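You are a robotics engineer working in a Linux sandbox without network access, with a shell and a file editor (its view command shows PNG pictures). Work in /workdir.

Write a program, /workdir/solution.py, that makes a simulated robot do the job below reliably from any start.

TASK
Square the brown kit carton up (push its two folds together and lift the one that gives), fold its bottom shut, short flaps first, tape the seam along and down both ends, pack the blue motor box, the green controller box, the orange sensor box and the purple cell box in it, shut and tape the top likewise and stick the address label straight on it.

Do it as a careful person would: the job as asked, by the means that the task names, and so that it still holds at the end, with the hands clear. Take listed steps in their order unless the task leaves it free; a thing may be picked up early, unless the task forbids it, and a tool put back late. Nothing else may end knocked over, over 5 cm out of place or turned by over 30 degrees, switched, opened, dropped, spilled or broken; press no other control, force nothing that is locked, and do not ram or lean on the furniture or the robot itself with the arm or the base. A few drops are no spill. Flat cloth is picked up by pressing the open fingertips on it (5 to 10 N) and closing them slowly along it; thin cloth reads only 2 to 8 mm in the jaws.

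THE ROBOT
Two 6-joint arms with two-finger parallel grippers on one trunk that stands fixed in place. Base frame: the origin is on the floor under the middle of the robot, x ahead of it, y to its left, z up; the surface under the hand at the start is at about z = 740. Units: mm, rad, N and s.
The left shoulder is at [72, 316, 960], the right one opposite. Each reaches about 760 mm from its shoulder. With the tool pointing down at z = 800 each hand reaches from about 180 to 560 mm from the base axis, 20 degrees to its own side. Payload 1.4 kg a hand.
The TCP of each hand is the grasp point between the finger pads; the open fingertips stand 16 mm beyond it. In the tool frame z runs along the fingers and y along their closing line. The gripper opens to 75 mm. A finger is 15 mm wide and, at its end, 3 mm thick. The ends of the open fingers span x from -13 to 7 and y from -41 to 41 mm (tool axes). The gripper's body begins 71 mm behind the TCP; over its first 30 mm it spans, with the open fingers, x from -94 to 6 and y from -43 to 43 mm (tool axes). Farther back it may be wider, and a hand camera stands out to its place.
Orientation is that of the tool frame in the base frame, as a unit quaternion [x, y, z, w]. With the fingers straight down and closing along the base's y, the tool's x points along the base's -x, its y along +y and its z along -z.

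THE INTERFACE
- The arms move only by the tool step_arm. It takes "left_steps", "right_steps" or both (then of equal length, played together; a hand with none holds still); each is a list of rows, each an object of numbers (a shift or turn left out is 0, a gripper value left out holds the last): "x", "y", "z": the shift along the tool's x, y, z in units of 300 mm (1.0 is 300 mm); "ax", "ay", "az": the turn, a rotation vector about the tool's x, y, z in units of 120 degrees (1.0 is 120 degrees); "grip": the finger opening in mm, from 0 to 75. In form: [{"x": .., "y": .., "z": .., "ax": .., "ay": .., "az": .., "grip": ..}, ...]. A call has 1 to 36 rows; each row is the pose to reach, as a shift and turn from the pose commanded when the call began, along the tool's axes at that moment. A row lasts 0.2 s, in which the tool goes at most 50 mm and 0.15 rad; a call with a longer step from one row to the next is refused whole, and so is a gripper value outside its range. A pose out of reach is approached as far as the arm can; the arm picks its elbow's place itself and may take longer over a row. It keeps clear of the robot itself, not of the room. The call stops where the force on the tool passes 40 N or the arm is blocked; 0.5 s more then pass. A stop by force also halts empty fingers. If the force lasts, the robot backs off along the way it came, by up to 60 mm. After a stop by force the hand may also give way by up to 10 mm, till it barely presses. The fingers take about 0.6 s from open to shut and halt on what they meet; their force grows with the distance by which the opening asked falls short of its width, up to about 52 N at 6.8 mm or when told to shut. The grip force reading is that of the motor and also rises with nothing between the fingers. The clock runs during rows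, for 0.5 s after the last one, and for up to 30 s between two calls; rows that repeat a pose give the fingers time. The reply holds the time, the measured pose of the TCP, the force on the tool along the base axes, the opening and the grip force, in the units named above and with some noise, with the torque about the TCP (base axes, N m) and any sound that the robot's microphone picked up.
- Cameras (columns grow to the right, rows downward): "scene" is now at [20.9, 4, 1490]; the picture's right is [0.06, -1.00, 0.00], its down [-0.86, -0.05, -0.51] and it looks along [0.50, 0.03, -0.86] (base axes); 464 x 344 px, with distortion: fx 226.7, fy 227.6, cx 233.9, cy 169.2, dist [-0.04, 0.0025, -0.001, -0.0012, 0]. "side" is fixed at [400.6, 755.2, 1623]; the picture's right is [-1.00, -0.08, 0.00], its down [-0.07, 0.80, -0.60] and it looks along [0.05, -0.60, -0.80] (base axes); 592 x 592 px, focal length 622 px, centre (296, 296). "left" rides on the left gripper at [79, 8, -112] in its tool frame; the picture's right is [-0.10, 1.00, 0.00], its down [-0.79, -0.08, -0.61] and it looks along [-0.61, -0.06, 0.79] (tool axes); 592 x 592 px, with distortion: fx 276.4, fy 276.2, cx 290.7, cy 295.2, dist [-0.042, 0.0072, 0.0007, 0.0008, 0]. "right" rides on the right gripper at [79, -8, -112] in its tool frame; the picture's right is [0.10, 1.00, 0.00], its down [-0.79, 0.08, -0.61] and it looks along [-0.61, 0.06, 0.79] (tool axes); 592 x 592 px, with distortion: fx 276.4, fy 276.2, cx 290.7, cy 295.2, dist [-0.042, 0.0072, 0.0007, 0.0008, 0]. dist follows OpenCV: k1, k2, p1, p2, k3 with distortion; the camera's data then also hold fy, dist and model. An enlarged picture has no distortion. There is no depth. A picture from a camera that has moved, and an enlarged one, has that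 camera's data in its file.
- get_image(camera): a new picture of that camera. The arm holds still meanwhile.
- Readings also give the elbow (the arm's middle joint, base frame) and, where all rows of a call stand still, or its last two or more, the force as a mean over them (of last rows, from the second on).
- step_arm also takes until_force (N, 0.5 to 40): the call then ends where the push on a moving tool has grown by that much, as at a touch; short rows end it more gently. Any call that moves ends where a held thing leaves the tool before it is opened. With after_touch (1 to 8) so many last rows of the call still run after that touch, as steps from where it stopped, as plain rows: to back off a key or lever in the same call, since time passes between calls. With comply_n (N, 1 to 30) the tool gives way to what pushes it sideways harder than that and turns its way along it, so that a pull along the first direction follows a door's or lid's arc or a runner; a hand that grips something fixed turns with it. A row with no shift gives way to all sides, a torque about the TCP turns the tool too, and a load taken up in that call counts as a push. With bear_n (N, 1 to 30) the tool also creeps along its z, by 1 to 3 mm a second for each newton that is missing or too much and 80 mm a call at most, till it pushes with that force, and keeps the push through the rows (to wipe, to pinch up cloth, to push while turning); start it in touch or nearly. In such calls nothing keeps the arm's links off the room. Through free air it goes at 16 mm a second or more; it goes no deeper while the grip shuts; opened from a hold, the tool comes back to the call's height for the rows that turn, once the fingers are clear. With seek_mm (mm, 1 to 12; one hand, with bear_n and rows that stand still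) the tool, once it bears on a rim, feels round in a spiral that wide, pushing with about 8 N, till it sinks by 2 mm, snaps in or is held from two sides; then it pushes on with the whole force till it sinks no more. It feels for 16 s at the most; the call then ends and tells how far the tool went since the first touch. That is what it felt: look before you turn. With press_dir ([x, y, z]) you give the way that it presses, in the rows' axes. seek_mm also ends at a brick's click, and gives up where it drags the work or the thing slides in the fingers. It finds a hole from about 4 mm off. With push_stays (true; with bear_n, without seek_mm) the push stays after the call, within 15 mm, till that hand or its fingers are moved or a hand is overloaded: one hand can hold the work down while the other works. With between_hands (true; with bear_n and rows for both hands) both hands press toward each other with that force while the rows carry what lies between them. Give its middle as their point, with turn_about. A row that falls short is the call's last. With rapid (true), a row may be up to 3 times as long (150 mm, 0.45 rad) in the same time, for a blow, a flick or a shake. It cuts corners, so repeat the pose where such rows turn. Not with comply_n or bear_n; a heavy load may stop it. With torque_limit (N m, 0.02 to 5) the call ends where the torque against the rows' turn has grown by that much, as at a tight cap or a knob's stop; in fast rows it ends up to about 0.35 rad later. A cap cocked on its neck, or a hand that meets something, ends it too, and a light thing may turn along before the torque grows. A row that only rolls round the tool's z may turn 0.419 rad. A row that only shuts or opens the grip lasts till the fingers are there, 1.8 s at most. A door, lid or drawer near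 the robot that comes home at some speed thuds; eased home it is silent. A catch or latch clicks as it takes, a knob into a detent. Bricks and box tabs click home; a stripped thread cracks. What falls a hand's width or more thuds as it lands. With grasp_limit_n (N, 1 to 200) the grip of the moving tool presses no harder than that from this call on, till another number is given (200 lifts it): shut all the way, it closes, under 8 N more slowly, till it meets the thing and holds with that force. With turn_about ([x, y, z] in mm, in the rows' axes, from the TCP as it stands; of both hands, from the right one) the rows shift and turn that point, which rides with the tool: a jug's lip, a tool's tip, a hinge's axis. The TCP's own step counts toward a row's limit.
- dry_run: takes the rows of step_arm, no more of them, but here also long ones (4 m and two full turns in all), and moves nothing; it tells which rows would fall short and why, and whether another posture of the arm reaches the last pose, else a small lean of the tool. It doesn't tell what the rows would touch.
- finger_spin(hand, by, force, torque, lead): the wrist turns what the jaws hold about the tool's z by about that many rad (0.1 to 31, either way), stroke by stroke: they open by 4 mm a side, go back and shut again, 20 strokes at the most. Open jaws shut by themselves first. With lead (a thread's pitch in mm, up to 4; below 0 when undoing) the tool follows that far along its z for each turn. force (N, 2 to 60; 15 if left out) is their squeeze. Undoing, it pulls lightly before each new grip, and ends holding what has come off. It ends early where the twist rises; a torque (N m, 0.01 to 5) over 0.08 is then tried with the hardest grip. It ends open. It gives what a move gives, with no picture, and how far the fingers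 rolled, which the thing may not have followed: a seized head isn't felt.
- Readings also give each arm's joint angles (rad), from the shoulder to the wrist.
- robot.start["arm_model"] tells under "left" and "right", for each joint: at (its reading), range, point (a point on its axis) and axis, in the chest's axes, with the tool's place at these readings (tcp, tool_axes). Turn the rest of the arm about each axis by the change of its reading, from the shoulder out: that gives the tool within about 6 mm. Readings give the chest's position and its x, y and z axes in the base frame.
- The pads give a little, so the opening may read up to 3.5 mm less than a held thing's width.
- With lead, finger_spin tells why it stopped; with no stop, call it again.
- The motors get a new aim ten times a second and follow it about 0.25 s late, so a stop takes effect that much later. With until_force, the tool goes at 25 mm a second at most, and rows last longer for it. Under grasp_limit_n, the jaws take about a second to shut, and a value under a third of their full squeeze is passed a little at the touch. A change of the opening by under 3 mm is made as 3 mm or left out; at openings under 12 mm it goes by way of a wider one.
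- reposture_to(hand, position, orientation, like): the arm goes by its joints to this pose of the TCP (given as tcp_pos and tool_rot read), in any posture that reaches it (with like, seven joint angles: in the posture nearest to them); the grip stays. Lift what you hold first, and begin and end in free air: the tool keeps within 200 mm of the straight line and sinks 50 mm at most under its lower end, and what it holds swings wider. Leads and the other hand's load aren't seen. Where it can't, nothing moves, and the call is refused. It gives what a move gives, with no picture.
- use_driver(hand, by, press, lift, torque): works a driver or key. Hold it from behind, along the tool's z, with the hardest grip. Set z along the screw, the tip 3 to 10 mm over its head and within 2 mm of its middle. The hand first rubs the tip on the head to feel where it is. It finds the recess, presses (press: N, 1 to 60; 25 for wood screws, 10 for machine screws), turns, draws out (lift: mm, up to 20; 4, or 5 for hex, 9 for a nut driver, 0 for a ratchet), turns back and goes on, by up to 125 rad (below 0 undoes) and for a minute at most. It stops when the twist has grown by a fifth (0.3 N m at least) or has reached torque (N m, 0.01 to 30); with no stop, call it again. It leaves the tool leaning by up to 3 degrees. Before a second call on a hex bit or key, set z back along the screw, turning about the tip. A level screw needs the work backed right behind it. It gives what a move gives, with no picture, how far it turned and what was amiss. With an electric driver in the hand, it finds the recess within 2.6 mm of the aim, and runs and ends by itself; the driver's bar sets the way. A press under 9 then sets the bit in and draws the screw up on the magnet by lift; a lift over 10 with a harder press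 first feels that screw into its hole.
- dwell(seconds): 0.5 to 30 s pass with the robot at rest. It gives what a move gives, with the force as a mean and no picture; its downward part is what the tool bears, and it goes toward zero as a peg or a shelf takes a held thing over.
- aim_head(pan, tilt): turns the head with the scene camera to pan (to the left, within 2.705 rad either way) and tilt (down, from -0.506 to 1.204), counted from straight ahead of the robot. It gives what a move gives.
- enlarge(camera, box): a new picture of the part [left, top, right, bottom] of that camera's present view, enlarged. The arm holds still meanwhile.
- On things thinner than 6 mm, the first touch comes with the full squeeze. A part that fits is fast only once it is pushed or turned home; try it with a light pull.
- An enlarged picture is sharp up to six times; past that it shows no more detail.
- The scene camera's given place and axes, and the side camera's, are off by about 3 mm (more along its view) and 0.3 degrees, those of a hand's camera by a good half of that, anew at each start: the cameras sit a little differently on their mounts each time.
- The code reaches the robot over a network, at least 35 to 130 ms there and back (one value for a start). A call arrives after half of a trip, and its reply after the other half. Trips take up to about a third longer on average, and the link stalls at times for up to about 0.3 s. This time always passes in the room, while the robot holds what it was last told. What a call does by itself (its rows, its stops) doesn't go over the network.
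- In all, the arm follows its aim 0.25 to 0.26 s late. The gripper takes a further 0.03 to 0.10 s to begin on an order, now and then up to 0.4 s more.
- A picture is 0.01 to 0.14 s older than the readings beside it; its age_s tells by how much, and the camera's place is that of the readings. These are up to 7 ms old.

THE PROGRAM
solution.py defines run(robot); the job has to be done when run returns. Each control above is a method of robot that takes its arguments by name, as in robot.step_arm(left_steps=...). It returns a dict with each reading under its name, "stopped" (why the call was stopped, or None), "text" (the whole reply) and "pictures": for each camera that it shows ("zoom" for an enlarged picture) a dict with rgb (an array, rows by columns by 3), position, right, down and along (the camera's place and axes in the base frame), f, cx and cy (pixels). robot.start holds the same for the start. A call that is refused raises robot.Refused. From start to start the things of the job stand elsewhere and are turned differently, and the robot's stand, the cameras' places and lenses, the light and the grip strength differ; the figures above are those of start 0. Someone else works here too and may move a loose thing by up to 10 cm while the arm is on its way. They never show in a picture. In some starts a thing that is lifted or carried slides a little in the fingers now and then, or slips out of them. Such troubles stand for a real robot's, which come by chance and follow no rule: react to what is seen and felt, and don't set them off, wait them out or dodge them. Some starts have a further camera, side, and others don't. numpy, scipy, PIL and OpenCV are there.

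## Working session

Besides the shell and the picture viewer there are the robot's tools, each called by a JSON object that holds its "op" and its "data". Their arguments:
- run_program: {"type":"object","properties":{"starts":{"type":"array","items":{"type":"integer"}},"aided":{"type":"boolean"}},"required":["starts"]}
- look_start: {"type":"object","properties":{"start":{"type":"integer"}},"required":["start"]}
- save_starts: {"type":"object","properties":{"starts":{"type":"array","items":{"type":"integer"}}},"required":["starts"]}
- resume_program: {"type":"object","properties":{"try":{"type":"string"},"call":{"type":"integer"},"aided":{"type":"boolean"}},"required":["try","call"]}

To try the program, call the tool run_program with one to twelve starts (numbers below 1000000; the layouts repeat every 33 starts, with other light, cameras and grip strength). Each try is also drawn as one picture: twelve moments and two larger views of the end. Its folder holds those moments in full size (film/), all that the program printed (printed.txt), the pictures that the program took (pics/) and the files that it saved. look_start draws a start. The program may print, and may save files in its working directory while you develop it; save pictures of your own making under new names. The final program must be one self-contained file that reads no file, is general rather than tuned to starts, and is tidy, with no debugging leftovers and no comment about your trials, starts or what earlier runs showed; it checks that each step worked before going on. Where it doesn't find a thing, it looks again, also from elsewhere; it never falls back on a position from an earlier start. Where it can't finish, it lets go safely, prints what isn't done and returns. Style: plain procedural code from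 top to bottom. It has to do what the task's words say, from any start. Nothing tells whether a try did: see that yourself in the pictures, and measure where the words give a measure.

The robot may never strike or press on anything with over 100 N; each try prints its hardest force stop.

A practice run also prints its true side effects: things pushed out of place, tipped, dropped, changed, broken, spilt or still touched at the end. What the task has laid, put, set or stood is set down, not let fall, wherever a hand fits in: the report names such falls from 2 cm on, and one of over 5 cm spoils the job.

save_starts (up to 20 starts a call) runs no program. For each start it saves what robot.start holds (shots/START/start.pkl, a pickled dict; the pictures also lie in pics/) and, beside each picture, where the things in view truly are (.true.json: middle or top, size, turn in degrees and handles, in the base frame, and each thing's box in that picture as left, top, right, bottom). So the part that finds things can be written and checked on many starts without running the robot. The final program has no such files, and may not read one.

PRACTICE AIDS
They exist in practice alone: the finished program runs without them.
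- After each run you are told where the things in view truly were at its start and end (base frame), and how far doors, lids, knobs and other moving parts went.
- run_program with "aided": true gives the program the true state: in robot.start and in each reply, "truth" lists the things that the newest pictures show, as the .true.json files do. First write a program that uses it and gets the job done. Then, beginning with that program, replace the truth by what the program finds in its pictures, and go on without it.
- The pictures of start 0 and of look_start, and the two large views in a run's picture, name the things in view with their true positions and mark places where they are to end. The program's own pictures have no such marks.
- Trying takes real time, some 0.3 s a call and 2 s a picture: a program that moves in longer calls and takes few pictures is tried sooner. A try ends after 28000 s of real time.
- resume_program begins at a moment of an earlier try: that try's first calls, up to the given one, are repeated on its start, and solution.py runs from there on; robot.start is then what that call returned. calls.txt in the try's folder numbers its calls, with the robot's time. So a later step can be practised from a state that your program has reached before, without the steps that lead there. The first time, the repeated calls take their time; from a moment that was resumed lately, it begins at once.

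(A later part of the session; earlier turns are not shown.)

```bash
cd /workdir; cat src/flaps.py src/tape.py
```

```text
# ---------------------------------------------------------------- folding flaps

def on_flap(hinge, inward, angle, R, radius=None):
    """A fingertip on the outside of a flap that is folded in by an angle: the tool's pose, and the ways into and along the flap."""
    a = math.radians(angle)
    along, into = math.cos(a) * Z + math.sin(a) * inward, math.cos(a) * inward - math.sin(a) * Z
    radius = radius or np.interp(angle, (-45, 0, 35, 60, 90), (75, 57, 62, 60, 54))
    return tip_pose(hinge + radius * along - np.interp(angle, (110, 165), (4, 11)) * into, R), np.array([into, along])


def on_short_flaps(o, u, w, angle):
    return {h: on_flap(o - SIDE[h] * (LONG + CARD) / 2 * u - CARD * Z + 12 * w, SIDE[h] * u, angle,
                       from_side(h, u, np.interp(angle, (110, 165), (30, 11)), 12)) for h in HANDS}


def on_long_flaps(o, u, w, angle):
    R = {"left": rot(Z, 25) @ from_side("left", -w, 55, 0), "right": from_side("right", -w, 50, 0)}
    return {h: on_flap(o - 10 * u + SIDE[h] * (SHORT + CARD) / 2 * w, -SIDE[h] * w, angle, R[h]) for h in HANDS}


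def pushing(step, push=0.0, up=0.0):
    return {h: pressing(h, shifted(T, up * Z), push * ways[0]) for h, (T, ways) in step.items()}


def shortfall(hand, T, tip, ways):
    """How far a point of the tool lags behind its place along some ways, in mm and as the pushes in N that would make up for it."""
    lag = ways @ (at(T, tip) - at(where(hand), tip))
    softness = np.array([ways @ (at(pressing(hand, T, way, tip), tip) - at(T, tip)) for way in ways])
    return lag, np.linalg.solve(softness.T, lag)


def fold(step, angles, push):
    """Both hands fold their flaps in, equally hard and as hard as the creases turn out to need; gives that push, or None if they stick."""
    slip = dict.fromkeys(HANDS, 0.5)
    for angle in angles:
        share = min(1.0, angle / 15)
        for _ in range(4):
            if move({h: pressing(h, T, vec(share * push, share * slip[h]) @ ways) for h, (T, ways) in step(angle).items()}, speed=110):
                return None
            lags = {h: shortfall(h, T, TIP, ways) for h, (T, ways) in step(angle).items()}
            if DEV.get('film')==2: snap('s','side',vec(420,0,900),420)
            tell('%d %.1f '%(angle,push)+str({h[0]:(lags[h][0].round().tolist(),round(float(slip[h]),1)) for h in HANDS}))
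            if share < 1:
                break
            if push == 13 and sum(lag[0] for lag, _ in lags.values()) > 22:
                return None
            push = float(np.clip(push + 0.4 * sum(need[0] for _, need in lags.values()), 3, 13))
            slip = {h: np.clip(slip[h] + 0.6 * lags[h][1][1], -2, 3) for h in HANDS}
            if max(lag.max() for lag, _ in lags.values()) < (8 if angle < 80 else 12):
                break
    return push


def short_flaps_ease(stance, x):
    steps = [(on_short_flaps(*mouth(stance, x), angle), *how) for angle, *how in ((-35, 0, 50), (-35, 0, 0), (20, 7, 0), (86, 7, 0), (150, 6, 0), (60, 0, 70))]
    return ease_of(by_hand([pushing(step, 0, up) for step, _, up in steps]), 40, pressed=by_hand([pushing(*step) for step in steps]))


def fold_short_flaps(end, seconds):
    """Folds both short flaps well past level and holds them there, so that they spring back to level. Tells whether they went in."""
    stance = S["carton"][0]
    bring_carton(lambda x: short_flaps_ease(stance, x), (410, 390, 430, 370, 450), (-90, -80, -100, -110))
    frame = mouth(*S["carton"])

    def step(angle):
        return on_short_flaps(*frame, angle)

    travel(pushing(step(-35), 0, 50), grips={h: 40 for h in HANDS})
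    if not carton_stayed():
        return False
    together([pushing(step(-35)), pushing(step(-12))], speed=100)
    push = fold(step, (6, 20, 35, 50), 5.5)
    if push:
        move({}, grips={h: 0 for h in HANDS})
        push = fold(step, (68, 86, 105, 125), push)
    if push:
        together([pushing(step(angle), push) for angle in (138, 150)], speed=110); film('deep')
        call("dwell", seconds=seconds)
        together([pushing(step(138)), pushing(step(120)), pushing(step(95)), pushing(step(60), 0, 20), pushing(step(60), 0, 70)], speed=120)
        S["flaps"].update(folded(SHORT_FLAPS, end, 92))
    else:
        back_off()
    find_carton(folds=[] if push else [folded(SHORT_FLAPS, end, 45)]); film('short')
    return bool(push)


def finger_across(o, u, w, beyond, push, up=0.0, along=-45.0):
    """The left fingers lying nearly flat over the left long flap, their tips so far beyond the seam."""
    T = tip_pose(o + along * u - beyond * w + (2 + up) * Z, rot(Z, 25) @ from_side("left", -w, 70, 0), EDGE)
    return pressing("left", T, -push * Z, EDGE, 126)


def long_flaps_ease(stance, x):
    frame = mouth(stance, x)
    steps = [(on_long_flaps(*frame, angle), *how) for angle, *how in ((-28, 0, 40), (-28, 0, 0), (18, 10, 0), (90, 10, 0))]
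    keys, pressed = by_hand([pushing(step, 0, up) for step, _, up in steps]), by_hand([pushing(*step) for step in steps])
    keys["left"].append(finger_across(*frame, -48, 0, 0, 10))
    pressed["left"] += [finger_across(*frame, 20, 20), finger_across(*frame, -48, 20, 0, 10)]
    return ease_of(keys, 70, pressed=pressed)


def fold_long_flaps(end):
    """Folds both long flaps down; the left fingers end across the seam and hold them there. Tells whether that worked."""
    o, u, w = mouth(*S["carton"])

    def step(angle):
        return on_long_flaps(o, u, w, angle)

    together([pushing(step(-28)), pushing(step(-10))], speed=100)
    push = fold(step, (6, 18, 30), 7.8)
    if push:
        S["flaps"].update(folded(LONG_FLAPS, end, 45))
        push = fold(step, (43, 58, 74, 90), push)
    aside = on_flap(o + 40 * u - (SHORT + CARD) / 2 * w, w, 90, step(90)["right"][0][:3, :3], 50)[0]
    held = (push and not move({"left": finger_across(o, u, w, -28, push + 4), "right": pressing("right", aside, -(push + 2) * Z)}, speed=80)
            and not move({"left": [finger_across(o, u, w, -14, push - 1, 9), finger_across(o, u, w, 20, min(4, push - 3), 16), finger_across(o, u, w, 20, min(20, 2 * push + 4))]}, speed=80))
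    tip = at(where("left"), EDGE) - o; show('both'); print('tip',tip@u,tip@w,tip[2])
    if not held or tip @ w > -7 or tip[2] > 12:
        back_off()
        find_carton(folds=[folded(LONG_FLAPS, end, angle) for angle in (0, 20, 45)])
        return False
    T = where("right")
    move({"right": [T, shifted(T, 25 * Z - 25 * w), shifted(T, 70 * Z - 110 * w)]}, speed=150)
    S["flaps"].update(folded(WALLS, end, 90))
    carton_is(*S["carton"])
    return True


# ---------------------------------------------------------------- the tape gun

GUN_HOLD = pose([-196, 33.5, -4], tool_axes(vec(0.2, 0, -0.98), X))
GUN_BALLS = np.array([[0, 0, z, 14] for z in (-13, 13)] + [[x, 33.5, 0, 18] for x in (-235, -260, -285)] + [[-32, 14, 0, 28]]
                     + [[-107 + 28 * math.cos(a), 58.5 + 28 * math.sin(a), z, 27] for a in range(6) for z in (-5, 5)], float)
ROLLER, HANDLE = 12.0, 22.0


def gun_ease(ways, hold, but="easel"):
    """How much room the gun, and the hand that holds it so, have at some poses."""
    balls = np.vstack([np.column_stack([at(G, GUN_BALLS[:, :3]), GUN_BALLS[:, 3]]) for G in ways])
    but = ("gun", "table", but)
    return min(distance(balls, blocks_but(but)), ease_of({"right": [G @ hold for G in ways]}, 40, but))


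def carry_hold(ways):
    """A hold from above, the other way round than for taping, that the arm can keep through these poses of the gun."""
    holds = [pose([back, 33.5, -4], rot(Y, -lean) @ tool_axes(-Z, -X)) for back, lean in ((-202, 20), (-199, 30), (-208, 10))]
    return easiest(holds, lambda hold: gun_ease(ways, hold), 8)


def gun_way(A, B):
    """Poses of the gun on a low way from one place to another, round the feeder."""
    A, B = (G @ pose(ROLL) for G in (A, B))
    ways = []
    for t, turn, ahead in itertools.product((0.5, 0.2, 0.8), (0.5, 0.2, 0.8), (0, -30, -60)):
        middle = pose(blend(A, B, t)[:3, 3] + ahead * X, blend(A, B, turn)[:3, :3])
        ways.append([shifted(blend(P, Q, k), 24 * Z) @ pose(-ROLL) for P, Q in ((A, middle), (middle, B)) for k in (0, 0.33, 0.67, 1)])
    return easiest(ways, lambda way: carry_hold(way)[0], 8)


def gun_rest():
    """A place for the gun well out of the carton's way, and turned so that the hand can take it the way it tapes."""
    y, z = S["places"]["label"][1, 3], S["places"]["gun"][2, 3]
    places = [pose([S["edge"] + ahead, y + aside, z], rot(Z, yaw)) @ pose(-ROLL)
              for aside in range(-40, 201, 30) for ahead in (60, 45, 80, 110) for yaw in (72, 60, 84, 48)]

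    def ease(G):
        return min(gun_ease([G, shifted(G, 60 * Z)], GUN_HOLD), carry_hold([G])[0])

    roomy = list(itertools.islice((G for G in places if ease(G) > 10), 10)) or [easiest(places, ease)[1]]
    return easiest(roomy, lambda G: gun_way(S["places"]["gun"], G)[0], 6)[1]


def take_gun(hold):
    """Grips the gun's handle; gives the tool's pose in the gun's frame, or None if the gun has been moved or was missed."""
    travel({"right": shifted(S["places"]["gun"] @ hold, 60 * Z)}, grips={"right": 50}, hold=1)
    if look_closely("right", "gun") > 18:
        return None
    T = S["places"]["gun"] @ hold
    move({"right": [shifted(T, 35 * Z), T]}, speed=100)
    settle({"right": T}); show('at gun',['right'])
    if where("right")[2, 3] < T[2, 3] + 8:
        move({}, grips={"right": 0}, grasp_limit_n=200); show('gripped',['right'])
    if not has_gun():
        move({}, grips={"right": 50})
        move({"right": shifted(T, 60 * Z)})
        return None
    S.setdefault("home", S["places"]["gun"])
    hold = inv(S["places"]["gun"]) @ where("right")
    hold[1, 3] = GUN_HOLD[1, 3]
    del S["things"]["gun"]
    holding("right", inv(hold), GUN_BALLS, 4.4, (-112, 42, -3))
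    return hold


def has_gun():
    return abs(width("right") - HANDLE) < 4


def lay_gun(G, hold):
    """Lowers the gun onto the table and lets go of it."""
    if has_gun():
        move({"right": shifted(G @ hold, 1 * Z)}, speed=70)
        settle({"right": G @ hold}, 2.5, 1); show('laid',['right'])
    S["load"], S["held"] = {}, {}
    move({}, grips={"right": 50})
    move({"right": shifted(G @ hold, 60 * Z)})
    it_is("gun", G)


def bring_gun(place):
    """Carries the gun, just clear of the top, to the place that a function gives."""
    for _ in range(6):
        goal = place()
        score, way = gun_way(S["places"]["gun"], goal); print('gun to',table_numbers(goal),score)
        hold = take_gun(carry_hold(way)[1])
        if hold is None:
            continue
        move({"right": [G @ hold for G in way]}, speed=130)
        lay_gun(goal, hold)
        if look_closely("right", "gun") < 18:
            return
    raise Trouble("I can't move the tape gun")


def gun_home():
    """Where the gun was taken from, or as near to that as other things now allow."""
    shifts = sorted(itertools.product(range(-24, 25, 12), repeat=2), key=np.linalg.norm)
    return easiest([shifted(S["home"], (a, b, 0)) for a, b in shifts], lambda G: carry_hold([G])[0], 8)[1]


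def core_in_hand(hold):
    """The pose of the roll's red core in the tool's frame as the hand's camera shows it, or None; it can slide only between the jaws' faces."""
    pic, core = picture("right"), pose(ROLL + 27.5 * Z, rot(X, 90))
    red = hued(pic, 1, 10, 0.1)
    red -= 0.3 * (1 - np.abs(red)) * np.clip(colours(pic)[2] / 60 - 1, 0, 1)
    parts = [(at(inv(core), corners), red) for corners in (CORNERS * (64.5, 10, 15.5) + (-234.5, 33.5, 0), disc(ROLL, 36.5, [27.5]))]
    T, pixels = match(pic, [where("right") @ inv(hold) @ core @ pose(0 * Z, rot(Z, turn)) for turn in (0, -8, 8)], parts)
    print('in hand', table_numbers(inv(core) @ hold @ inv(where("right")) @ T), share_of(red, pixels))
    return inv(where("right")) @ T if share_of(red, pixels) > 0.3 else None


def hold_now(hold, first):
    """The hold on the gun, allowing for how far it has slid since it was first seen in the hand, and whether that is little."""
    now = core_in_hand(hold)
    if first is None or now is None or gap(first, now)[0] < 4:
        return hold, has_gun()
    if gap(first, now)[0] < 18 or gap(first, now)[1] < 0.12:
        now[:3, :3] = first[:3, :3]
    along, across, _ = np.abs((inv(first) @ now)[:3, 3])
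    return hold @ first @ inv(now), has_gun() and along < 12 and across < 5


# ---------------------------------------------------------------- taping

END = HALF[0] + ROLLER
LEGS = {"bottom up": -58.0, "upright": -49.0}


def gun_on(o, u, w, along, up, lean):
    """The gun's pose with its roller so far toward the robot from the seam's middle and so high, and its handle leaning back."""
    x = -(rot(w, -lean) @ Z)
    return pose(o - along * u + (2 + up) * Z, np.column_stack([x, np.cross(-w, x), -w]))


def sealing_ease(stance, x):
    (o, u, w), down = mouth(stance, x), LEGS[stance]
    stops = ((-END - 28, -45, 3, 0), (-END, down, 3, 6), (-END, 20, 7, 0), (END + 14, 14, 47, 0), (END, down, 47, -6), (END + 40, -30, 38, 0))
    ways = [gun_on(o, u, w, *stop[:3]) for stop in stops]
    pressed = [pressing("right", G @ GUN_HOLD, -stop[3] * u + 4 * Z, inv(GUN_HOLD)[:3, 3]) for G, stop in zip(ways, stops)]
    return min(long_flaps_ease(stance, x), gun_ease(ways, GUN_HOLD, "carton"), 120 * reach_margin("right", pressed))


def tape_seam(taken, first):
    """Rolls tape up the far end, along the seam and down the near end, and cuts it, while the left fingers hold the carton down.
    Tells whether the tape was heard to unroll at the far end; if not, none is laid."""
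    (o, u, w), down = mouth(*S["carton"]), LEGS[S["carton"][0]]
    axes, trim, finger, hold = np.column_stack([-u, -w, Z]), np.zeros(3), where("left"), hold_now(taken, first)[0]

    def roll(stops, free=(), within=6.0, speed=70):
        """Goes by stops (along, up, lean, push along, push up), and makes up for what the roller lags on the free axes.
        Gives where the roller has come to."""
        for _ in range(3):
            tools = [gun_on(o, u, w, *s[:3]) @ hold for s in stops]
            stopped = move({"right": [pressing("right", T, axes @ (trim + (s[3], 0, s[4])), inv(hold)[:3, 3]) for T, s in zip(tools, stops)],
                            "left": [pressing("left", finger, 0.8 * s[3] * u - 20 * Z, EDGE, 126) for s in stops]}, speed=speed, turn=0.5)
            if not has_gun():
                raise Trouble("the tape gun has slipped out of the hand")
            stops = stops[-1:]
            if stopped:
                print('STOPPED',stopped)
                for hand in HANDS:
                    start_afresh(hand)
                continue
            G=where('right')@inv(hold); print(f"[{DEV['n']}] {np.array(stops[0])} at {(G[:3,3]-o-2*Z)@axes} lean {math.degrees(math.atan2(G[:3,0]@u,-G[2,0])):.0f} roll {math.degrees(math.asin(G[2,2])):.0f} trim {trim} F {force('right')@axes} L {(at(where('left'),EDGE)-o-2*Z)@axes} apart {between(*(arm_balls(h,where(h),width(h)) for h in HANDS)):.0f}",[l for l in S['reply']['text'].split('\n') if 'hear' in l])
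            if not free:
                break
            lag, need = shortfall("right", tools[-1], inv(hold)[:3, 3], axes[:, free].T)
            trim[list(free)] = np.clip(trim[list(free)] + 0.7 * need, -2.5, 2.5)
            if np.abs(lag).max() < within:
                break
        return ((where("right") @ inv(hold))[:3, 3] - o - 2 * Z) @ axes

    for press in (6, 7, 8):
        S["heard"] = ""
        roll([(-END - 28, -45, 3, 0, 0), (-END - 14, down, 3, 0, 0)], (1, 2), speed=120)
        roll([(-END, down, 3, 0, 0), (-END, down, 3, press, 0)])
        wall = roll([(-END, -18, 3, press, 0.8)], (1, 2), 10)[0]
        if "rip" in S["heard"]:
            break
    else:
        roll([(-END - 30, -20, 3, 0, 0)], speed=120)
        return False
    o -= max(0, wall + END - 3) * u
    for inward in (26, 45):
        roll([(-END, -8, 4, 2, 0.8), (-END + 3, 20, 7, 0.8, 0.8), (-END + inward, 20, 10, 0.8, 0)], (0, 1, 2), 9)
        trim[2] = 0
        if roll([(-END + inward, ROLLER, 10, 0.8, -8)], (0, 1), 10)[2] > -5:
            break
        trim[:] = 0
    roll([(-30, ROLLER, 10, 0.8, -8)], (0, 1), 10); film('mid',o,400)
    hold, trim[0] = hold_now(taken, first)[0], min(0, trim[0])
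    finger = finger_across(o, u, w, -48, 0, along=10)
    move({"left": [where("left"), shifted(where("left"), 18 * Z), shifted(finger, 18 * Z), finger]}, speed=120)
    finger = where("left")
    roll([(-30, ROLLER, 10, 0.8, -8)])
    roll([(50, ROLLER, 15, 0.8, -8), (END - 37, ROLLER, 30, 0.8, -7)], (0, 1), 10)
    roll([(END - 24, ROLLER, 35, 0.5, -2), (END - 14, ROLLER + 6, 40, 0.5, 0), (END + 14, ROLLER + 2, 47, 0.5, 0), (END + 14, -22, 47, 0, -0.5)], (0, 1, 2), 8)
    trim[0] = 0
    roll([(END, -22, 47, 0, 0), (END, -22, 47, -6, 0)])
    roll([(END, down, 47, -6, -0.8)], (1, 2), 10); film('down',o-END*u,400)
    S["heard"] = ""
    for lean in (41, 37, 33, 28):
        roll([(END, down, lean, -5, 0)])
        if "snap" in S["heard"]:
            break
    trim[:] = 0
    roll([(END + 4, down, 38, 0, 0), (END + 40, -30, 38, 0, 0), (END + 40, 45, 28, 0, 0)], speed=120); film('off',o,400)
    return True


def return_gun(hold):
    """Takes the gun back to where it lay."""
    rest = S["places"]["gun"]
    if has_gun():
        travel({"right": shifted(rest @ hold, 70 * Z)})
    lay_gun(rest, hold)


def lift_gun(goal):
    """Takes the gun up and to a pose, anew if it slides in the jaws on the way; gives the hold on it and how it was first seen in the hand."""
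    for _ in range(8):
        if gun_ease([S["places"]["gun"], shifted(S["places"]["gun"], 60 * Z)], GUN_HOLD) < -5:
            bring_gun(gun_rest)
        taken = take_gun(GUN_HOLD)
        if taken is None:
            continue
        first = core_in_hand(taken)
        move({"right": shifted(S["places"]["gun"] @ taken, 70 * Z)}, speed=100)
        hold, firm = hold_now(taken, first)
        if firm:
            travel({"right": goal @ hold}, hold=2)
            hold, firm = hold_now(taken, first)
        if firm:
            return taken, first
        return_gun(hold)
        look_closely("right", "gun")
    raise Trouble("I can't take the tape gun")


def seal(end):
    """Folds the long flaps and tapes them down. Tells whether they stay down with the tape over both ends."""
    stance = S["carton"][0]
    for _ in range(4):
        bring_carton(lambda x: sealing_ease(stance, x), (430, 415, 445, 400, 460), (-22, -28, -15))
        travel(pushing(on_long_flaps(*mouth(*S["carton"]), -28), 0, 40), grips={"left": 0, "right": 70})
        if carton_stayed():
            break
    if not fold_long_flaps(end):
        return False
    mark('long%d' % end)
    o, u, w = mouth(*S["carton"])
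    taken, first = lift_gun(shifted(gun_on(o, u, w, -END - 30, -20, 3), -60 * w))
    caught = tape_seam(taken, first)
    back_off(["left"])
    travel({"left": PARK["left"]})
    return_gun(hold_now(taken, first)[0])
    find_carton(folds=[folded(LONG_FLAPS, end, 45)])
    return caught and S["flaps"]["front", end] == 90


def shut(end):
    """Folds an end shut, short flaps first, and tapes it. Short flaps that stand in the long ones' way are folded again for longer."""
    for seconds in (10, 16, 24, 30, 30):
        if S["flaps"].get(("front", end), 0) < 30:
            if not fold_short_flaps(end, seconds):
                continue
            mark('short%d' % end)
        if seal(end):
            return
    raise Trouble("the flaps don't stay shut")
```

```bash
cd /workdir; cat src/pack.py src/label.py src/main.py
```

```text
# ---------------------------------------------------------------- packing

# For each box: where it goes along the carton (toward the hand's camera), in which row (1: away from the robot),
# how far from its middle it is held, and how far the hand leans away from its camera.
SLOTS = {"blue": (-35, 1, 24, 0), "green": (-39, -1, 28, 0), "orange": (47, 1, -16, 13), "purple": (47, -1, -17, 13)}
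FLOOR = TABLE + 2 * CARD


def box_hold(name, lean=0.0, roll=0.0):
    """The tool's pose in the frame of a box that it holds across."""
    return pose([SLOTS[name][2], 0, BOXES[name][0][2]], rot(X, roll) @ rot(Y, -SLOTS[name][3] - lean) @ tool_axes(-Z, X))


def leant(T, lean):
    """A pose of the left hand with the fingers turned so far away from the shoulder."""
    return pose(T[:3, 3], rot(np.cross(T[:3, 3] - (60, 300, 0), Z), lean) @ T[:3, :3])


def way_in(name, x):
    """The tool's poses from over the carton down to a box's place. For the far row the hand leans away from the wall,
    so that the box lands on its inner edge; for the near row it stays upright, so that the wrist clears the far flap."""
    along, row, _, pitch = SLOTS[name]
    frame, half = pose([x[0], x[1], FLOOR], rot(Z, x[2])), BOXES[name][0]
    side = row * np.sign(frame[:3, 1] @ (frame[:3, 3] - (60, 300, 0)))
    across, slope = (45, 25) if row > 0 else (15, -3)
    edge = vec(0, -side * half[1], -half[2])
    last = pose(vec(along, side * across, 3) + edge * (1, 1, 0), rot(X, side * slope)) @ pose(-edge) @ box_hold(name)
    middle = shifted(last, vec(1.5 * pitch - 1.5, side * 0.8 * slope, 0) - last[:3, 3] * (1, 1, 0))
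    way = []
    for up, most in ((185, 30), (140, 16), (95, 4)):
        choices = [leant(frame @ shifted(middle, up * Z), lean) for lean in np.linspace(0, most, 5)]
        way.append(max(choices, key=lambda T: min(0.12, reach_margin("left", [T]))))
    return way + [frame @ T for T in (shifted(middle, 62 * Z), shifted(last, 42 * Z), last)]


def packing_ease(x):
    return min(120 * reach_margin("left", way_in(name, x)) for name in SLOTS)


def pick_box(name):
    """Takes a box across with the left hand and lifts it; tells whether the hand holds it."""
    half = BOXES[name][0]

    def ease(how):
        T = S["places"][name] @ pose(0 * Z, rot(Z, how[0])) @ box_hold(name, *how[1:])
        return ease_of({"left": [T, shifted(T, 60 * Z)]}, 75, (name, "table"))

    tilts = sorted(itertools.product((0, -8, 8, -16, 16, -24, 24), (0, -7, 7, -14, 14, -21, 21)), key=lambda t: math.hypot(t[0], 1.5 * t[1]))
    score, (turn, lean, roll) = easiest([(turn, *tilt) for tilt in tilts for turn in (0, 180)], ease, 7)
    print('pick',name,turn,lean,roll,score)
    if score < -20:
        raise Trouble(f"the {name} box is out of reach")
    hold = pose(0 * Z, rot(Z, turn)) @ box_hold(name, lean, roll)
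    travel({"left": shifted(S["places"][name] @ hold, 60 * Z), "right": PARK["right"]}, grips={"left": 75}, hold=1)
    if look_closely("left", name) > 18:
        return False
    T = S["places"][name] @ hold
    move({"left": [shifted(T, 30 * Z), T]}, speed=100)
    settle({"left": T}); show('at',['left'])
    if where("left")[2, 3] < T[2, 3] + 6:
        move({}, grips={"left": 0}, grasp_limit_n=18); show('gripped',['left'])
    if abs(width("left") - 2 * half[1]) > 6:
        move({}, grips={"left": 75})
        move({"left": shifted(T, 60 * Z)})
        return False
    del S["things"][name]
    holding("left", inv(hold), np.pad(CORNERS * half, ((0, 0), (0, 1))), 0.8)
    move({"left": shifted(T, 60 * Z)}, speed=120); film('lifted',T[:3,3],300)
    return True


def pack_box(name):
    """Puts a box into the carton; tells whether it is in."""
    thick = 2 * BOXES[name][0][1]
    if not pick_box(name):
        return False
    for _ in range(3):
        way = way_in(name, S["carton"][1])
        if width("left") < thick - 6 or travel({"left": way[0]}) or carton_stayed(4):
            break
    if width("left") > thick - 6:
        move({"left": way[1:3]}, speed=100)
        settle({"left": way[2]}); show('entering',['left']); film('entering',way[2][:3,3],380)
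        move({"left": way[3:5]}, speed=80)
        settle({"left": way[4]}, 2.5, 1)
        move({"left": shifted(way[5], S["aim"]["left"][:3, 3] - way[4][:3, 3])}, speed=80)
        settle({"left": way[5]}, 2.5, 1); show('in',['left']); film('in',way[-1][:3,3]+60*Z,380); tipsnap('in','left',290,290)
    packed = width("left") > thick - 6
    S["held"], S["load"] = {}, {}
    move({}, grips={"left": thick + 8})
    if packed:
        move({"left": way[-2::-1]}, speed=130); tipsnap('out','left',290,290); print([(n[:5],t['centre'],t['yaw'],t['tilt']) for n,t in truth().items() if n.endswith(' box')], way[-1]@inv(box_hold(name))[:,3])
    return packed


def pack():
    for name in SLOTS:
        for attempt in range(6):
            bring_carton(packing_ease, (400, 380, 420, 360, 440), (-105, -112, -120, -98))
            if pack_box(name):
                break
            if attempt or name not in S["things"]:
                find(name, round_about(S["places"][name], 250))
        else:
            raise Trouble(f"I can't get the {name} box into the carton")
        mark(name)
        find_carton()


# ---------------------------------------------------------------- the label

PINCH, FREE = -42.0, 98.0


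def label_hold(slant, pitch):
    """The tool's pose in the label's frame, with one finger over and one under its near end."""
    return tip_pose(vec(PINCH, -0.4 * slant, 0), rot(Y, pitch) @ rot(Z, slant) @ tool_axes(X, Y))


def pinch_ease(how):
    ways = [S["places"]["label"] @ pose(d) @ label_hold(*how) for d in ((0, 0, 0), (-30, 0, 0), (-40, 0, 90))]
    return min(ease_of({"right": ways}, 30, ["label"]), 12 + room("right", ways[:1], 30))


def label_place(x):
    """Where the label belongs: on the top's right half, along the seam."""
    o, u, w = mouth("upright", x)
    return pose(o - 33 * w + CARD / 2 * Z, rot(Z, x[2]))


def laying(x, slant, angle, up=0.0):
    """The tool's pose while the label slopes down at an angle from the fingers to the place of its far end."""
    return label_place(x) @ pose(rot(Y, angle) @ vec(-FREE, 0, 0) + (FREE, 0, up)) @ label_hold(slant, 30)


def on_label(hand, x, along, up, push=0.0):
    """A hand's fingertips on the label's middle line; the right ones lie across it."""
    P = label_place(x)
    R = leaning(-P[:3, 1], 0, 30) if hand == "right" else from_side("left", heading(-62)[0], 30, 0)
    return pressing(hand, tip_pose(at(P, (along, 0, up)), R, EDGE), -push * Z, EDGE)


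def laying_ease(x, slant):
    right = [laying(x, slant, 45, 35), laying(x, slant, 4), shifted(laying(x, slant, 4, 40), -70 * heading(x[2])[0]), on_label("right", x, 52, 40)]
    pressed = {"left": [on_label("left", x, 25, 0, 7)], "right": [on_label("right", x, along, 0, 8) for along in (-52, 52)]}
    return ease_of({"right": right, "left": [on_label("left", x, 25, 50)]}, 10, pressed=pressed)


def label_seen(T):
    """The label's pose near a pose as the head's camera shows it, and the share of it that is white."""
    pic = picture("scene", at(T, CORNERS * (110, 100, 20)))
    _, strength, light = colours(pic)
    free = ~pic["hidden"] | (light > np.percentile(light, 90))
    white = np.clip((0.07 - strength) / 0.03, -1, 1) * np.clip(light / np.percentile(light, 97) * 3 - 1, 0, 1) - 0.4
    seen, paper = match(pic, [T], [(CORNERS * LABEL, white * free)])
    note('label',(pic,T)); print(f"[{DEV['n']}] label seen",table_numbers(inv(T)@seen),share_of(white, paper)+0.4)
    return seen, share_of(white, paper) + 0.4


def take_label(how):
    """Pinches the label's near end and peels it off the feeder; tells whether the feeder is empty then."""
    L = S["places"]["label"]

    def hold(back, up=0.0):
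        return L @ pose([-back, 0, up]) @ label_hold(*how)

    travel({**PARK, "right": hold(40, 40)}, grips={"right": 30})
    seen = see_label(picture("scene", at(L, CORNERS * (150, 150, 40))), round_about(L, 170)); print('label before', seen is not None and table_numbers(inv(L)@seen))
    if seen is None or gap(seen, L)[0] > 10:
        if gap(find("label", round_about(L, 250)), L)[0] > 10:
            return False
        travel({"right": hold(40, 40)})
    move({"right": hold(30)}, speed=100)
    settle({"right": hold(30)}, 1.0)
    move({"right": shifted(S["aim"]["right"], 30 * L[:3, 0])}, speed=80)
    settle({"right": hold(0)})
    move({}, grips={"right": 0}, grasp_limit_n=20); show('pinched', ['right'])
    move({"right": hold(20, 10)}, speed=50)
    move({"right": hold(40, 90)}, speed=70)
    travel({"right": laying(S["carton"][1], how[0], 45, 35)}, hold=1)
    pic = picture("scene", at(L, CORNERS * (150, 150, 40))); note('feeder',pic)
    return see_label(pic, round_about(L, 170)) is None


def lay_label(slant):
    """Sets the label's far end down, lowers the rest after it, lets go of it and presses it on all along."""
    if not carton_stayed(5):
        slide = S["carton"][1] - vec(0, 0, 180 * round((S["carton"][1][2] - 35) / 180), 0)
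        carton_is("upright", slide)
        travel({"right": laying(slide, slant, 45, 35)})
    x = S["carton"][1]
    move({"right": laying(x, slant, 45, 8)}, speed=70)
    settle({"right": laying(x, slant, 45, 8)}); label_seen(label_place(x) @ pose([11, 0, 47], rot(Y, 43)))
    lag = S["aim"]["right"][:3, 3] - laying(x, slant, 45, 8)[:3, 3]
    move({"right": [shifted(laying(x, slant, angle), lag) for angle in (43, 35, 25, 15, 8, 4)]}, speed=60); show('laid',['right'])
    travel({"left": on_label("left", x, 25, 50)}, grips={"left": 0})
    move({"left": [on_label("left", x, 25, 8), on_label("left", x, 25, 0, 6)]}, speed=70)
    move({}, grips={"right": 8})
    T, u = S["aim"]["right"], heading(x[2])[0]
    move({"right": [shifted(T, -32 * u), shifted(T, 40 * Z - 70 * u)]}, speed=50); film('laid',label_place(x)[:3,3],300)
    back_off(["left"])
    travel({"left": PARK["left"], "right": on_label("right", x, 52, 40)}, grips={"right": 40})
    move({"right": [on_label("right", x, along, *dab) for along in np.linspace(52, -52, 9) for dab in ((12, 0), (0, 0), (0, 8), (0, 8), (0, 0), (12, 0))]}, speed=120)
    back_off(["right"])


def stick_label():
    holds = [(slant, pitch) for pitch in (25, 33, 41, 49) for slant in (15, 30, 0)]
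    places = [(a, b, yaw) for yaw in (32, 42, 52, 62) for a in (420, 400, 440) for b in (20, -10, 50, -40, -70)]
    for attempt in range(5):
        if attempt:
            find("label", round_about(S["places"]["label"], 250))
        score, how = easiest(holds, pinch_ease, 6); print('pinch',how,score)
        if score < -30:
            raise Trouble("the label is out of reach")
        slide_till(lambda x: laying_ease(x, how[0]), places); mark('faced')
        if not take_label(how):
            continue
        lay_label(how[0])
        find_carton()
        P = label_place(S["carton"][1])
        seen, share = label_seen(P)
        if share > 0.5 and (gap(seen, P)[0] > 25 or gap(seen, P)[1] > 0.15):
            raise Trouble("the label doesn't lie straight on the top")
        if share > 0.5:
            return
    raise Trouble("I can't get the label onto the carton")


# ---------------------------------------------------------------- the job

def get_ready():
    survey(calibrate()); mark('surveyed')
    bring_gun(gun_rest)
    find_carton()


def put_gun_back():
    find("label", round_about(S["places"]["label"], 250))
    bring_gun(gun_home)


def let_go():
    """Sets down what a hand holds where it took it, and takes the hands out of the way."""
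    for hand in ("right", "left"):
        try:
            back_off([hand])
            if hand in S["held"]:
                T = S["taken at"][hand]
                travel({hand: shifted(T, 60 * Z)})
                move({hand: T}, speed=70)
                del S["held"][hand], S["load"][hand]
                move({}, grips={hand: 75})
                move({hand: shifted(T, 60 * Z)})
            travel({hand: PARK[hand]})
        except (Trouble, S["robot"].Refused) as trouble:
            print(f"The {hand} hand stays where it is: {trouble}.")


STEPS = (("find the things and make room", get_ready),
         ("square the carton up", square_up),
         ("stand it bottom up", lambda: tip_over("bottom up")),
         ("fold and tape its bottom", lambda: shut(BOTTOM)),
         ("stand it upright", lambda: tip_over("upright")),
         ("pack the four boxes", pack),
         ("fold and tape its top", lambda: shut(TOP)),
         ("put the tape gun back", put_gun_back),
         ("stick the label on", stick_label))


def work(first=0):
    for k, (_, step) in list(enumerate(STEPS))[first:]:
        try:
            step(); mark(f'step{k}')
        except (Trouble, S["robot"].Refused) as trouble:
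            print(f"I have to stop: {trouble}. Not done: {'; '.join(words for words, _ in STEPS[k:])}."); trace()
            return let_go()
    print("The carton is packed, taped and labelled.")
```

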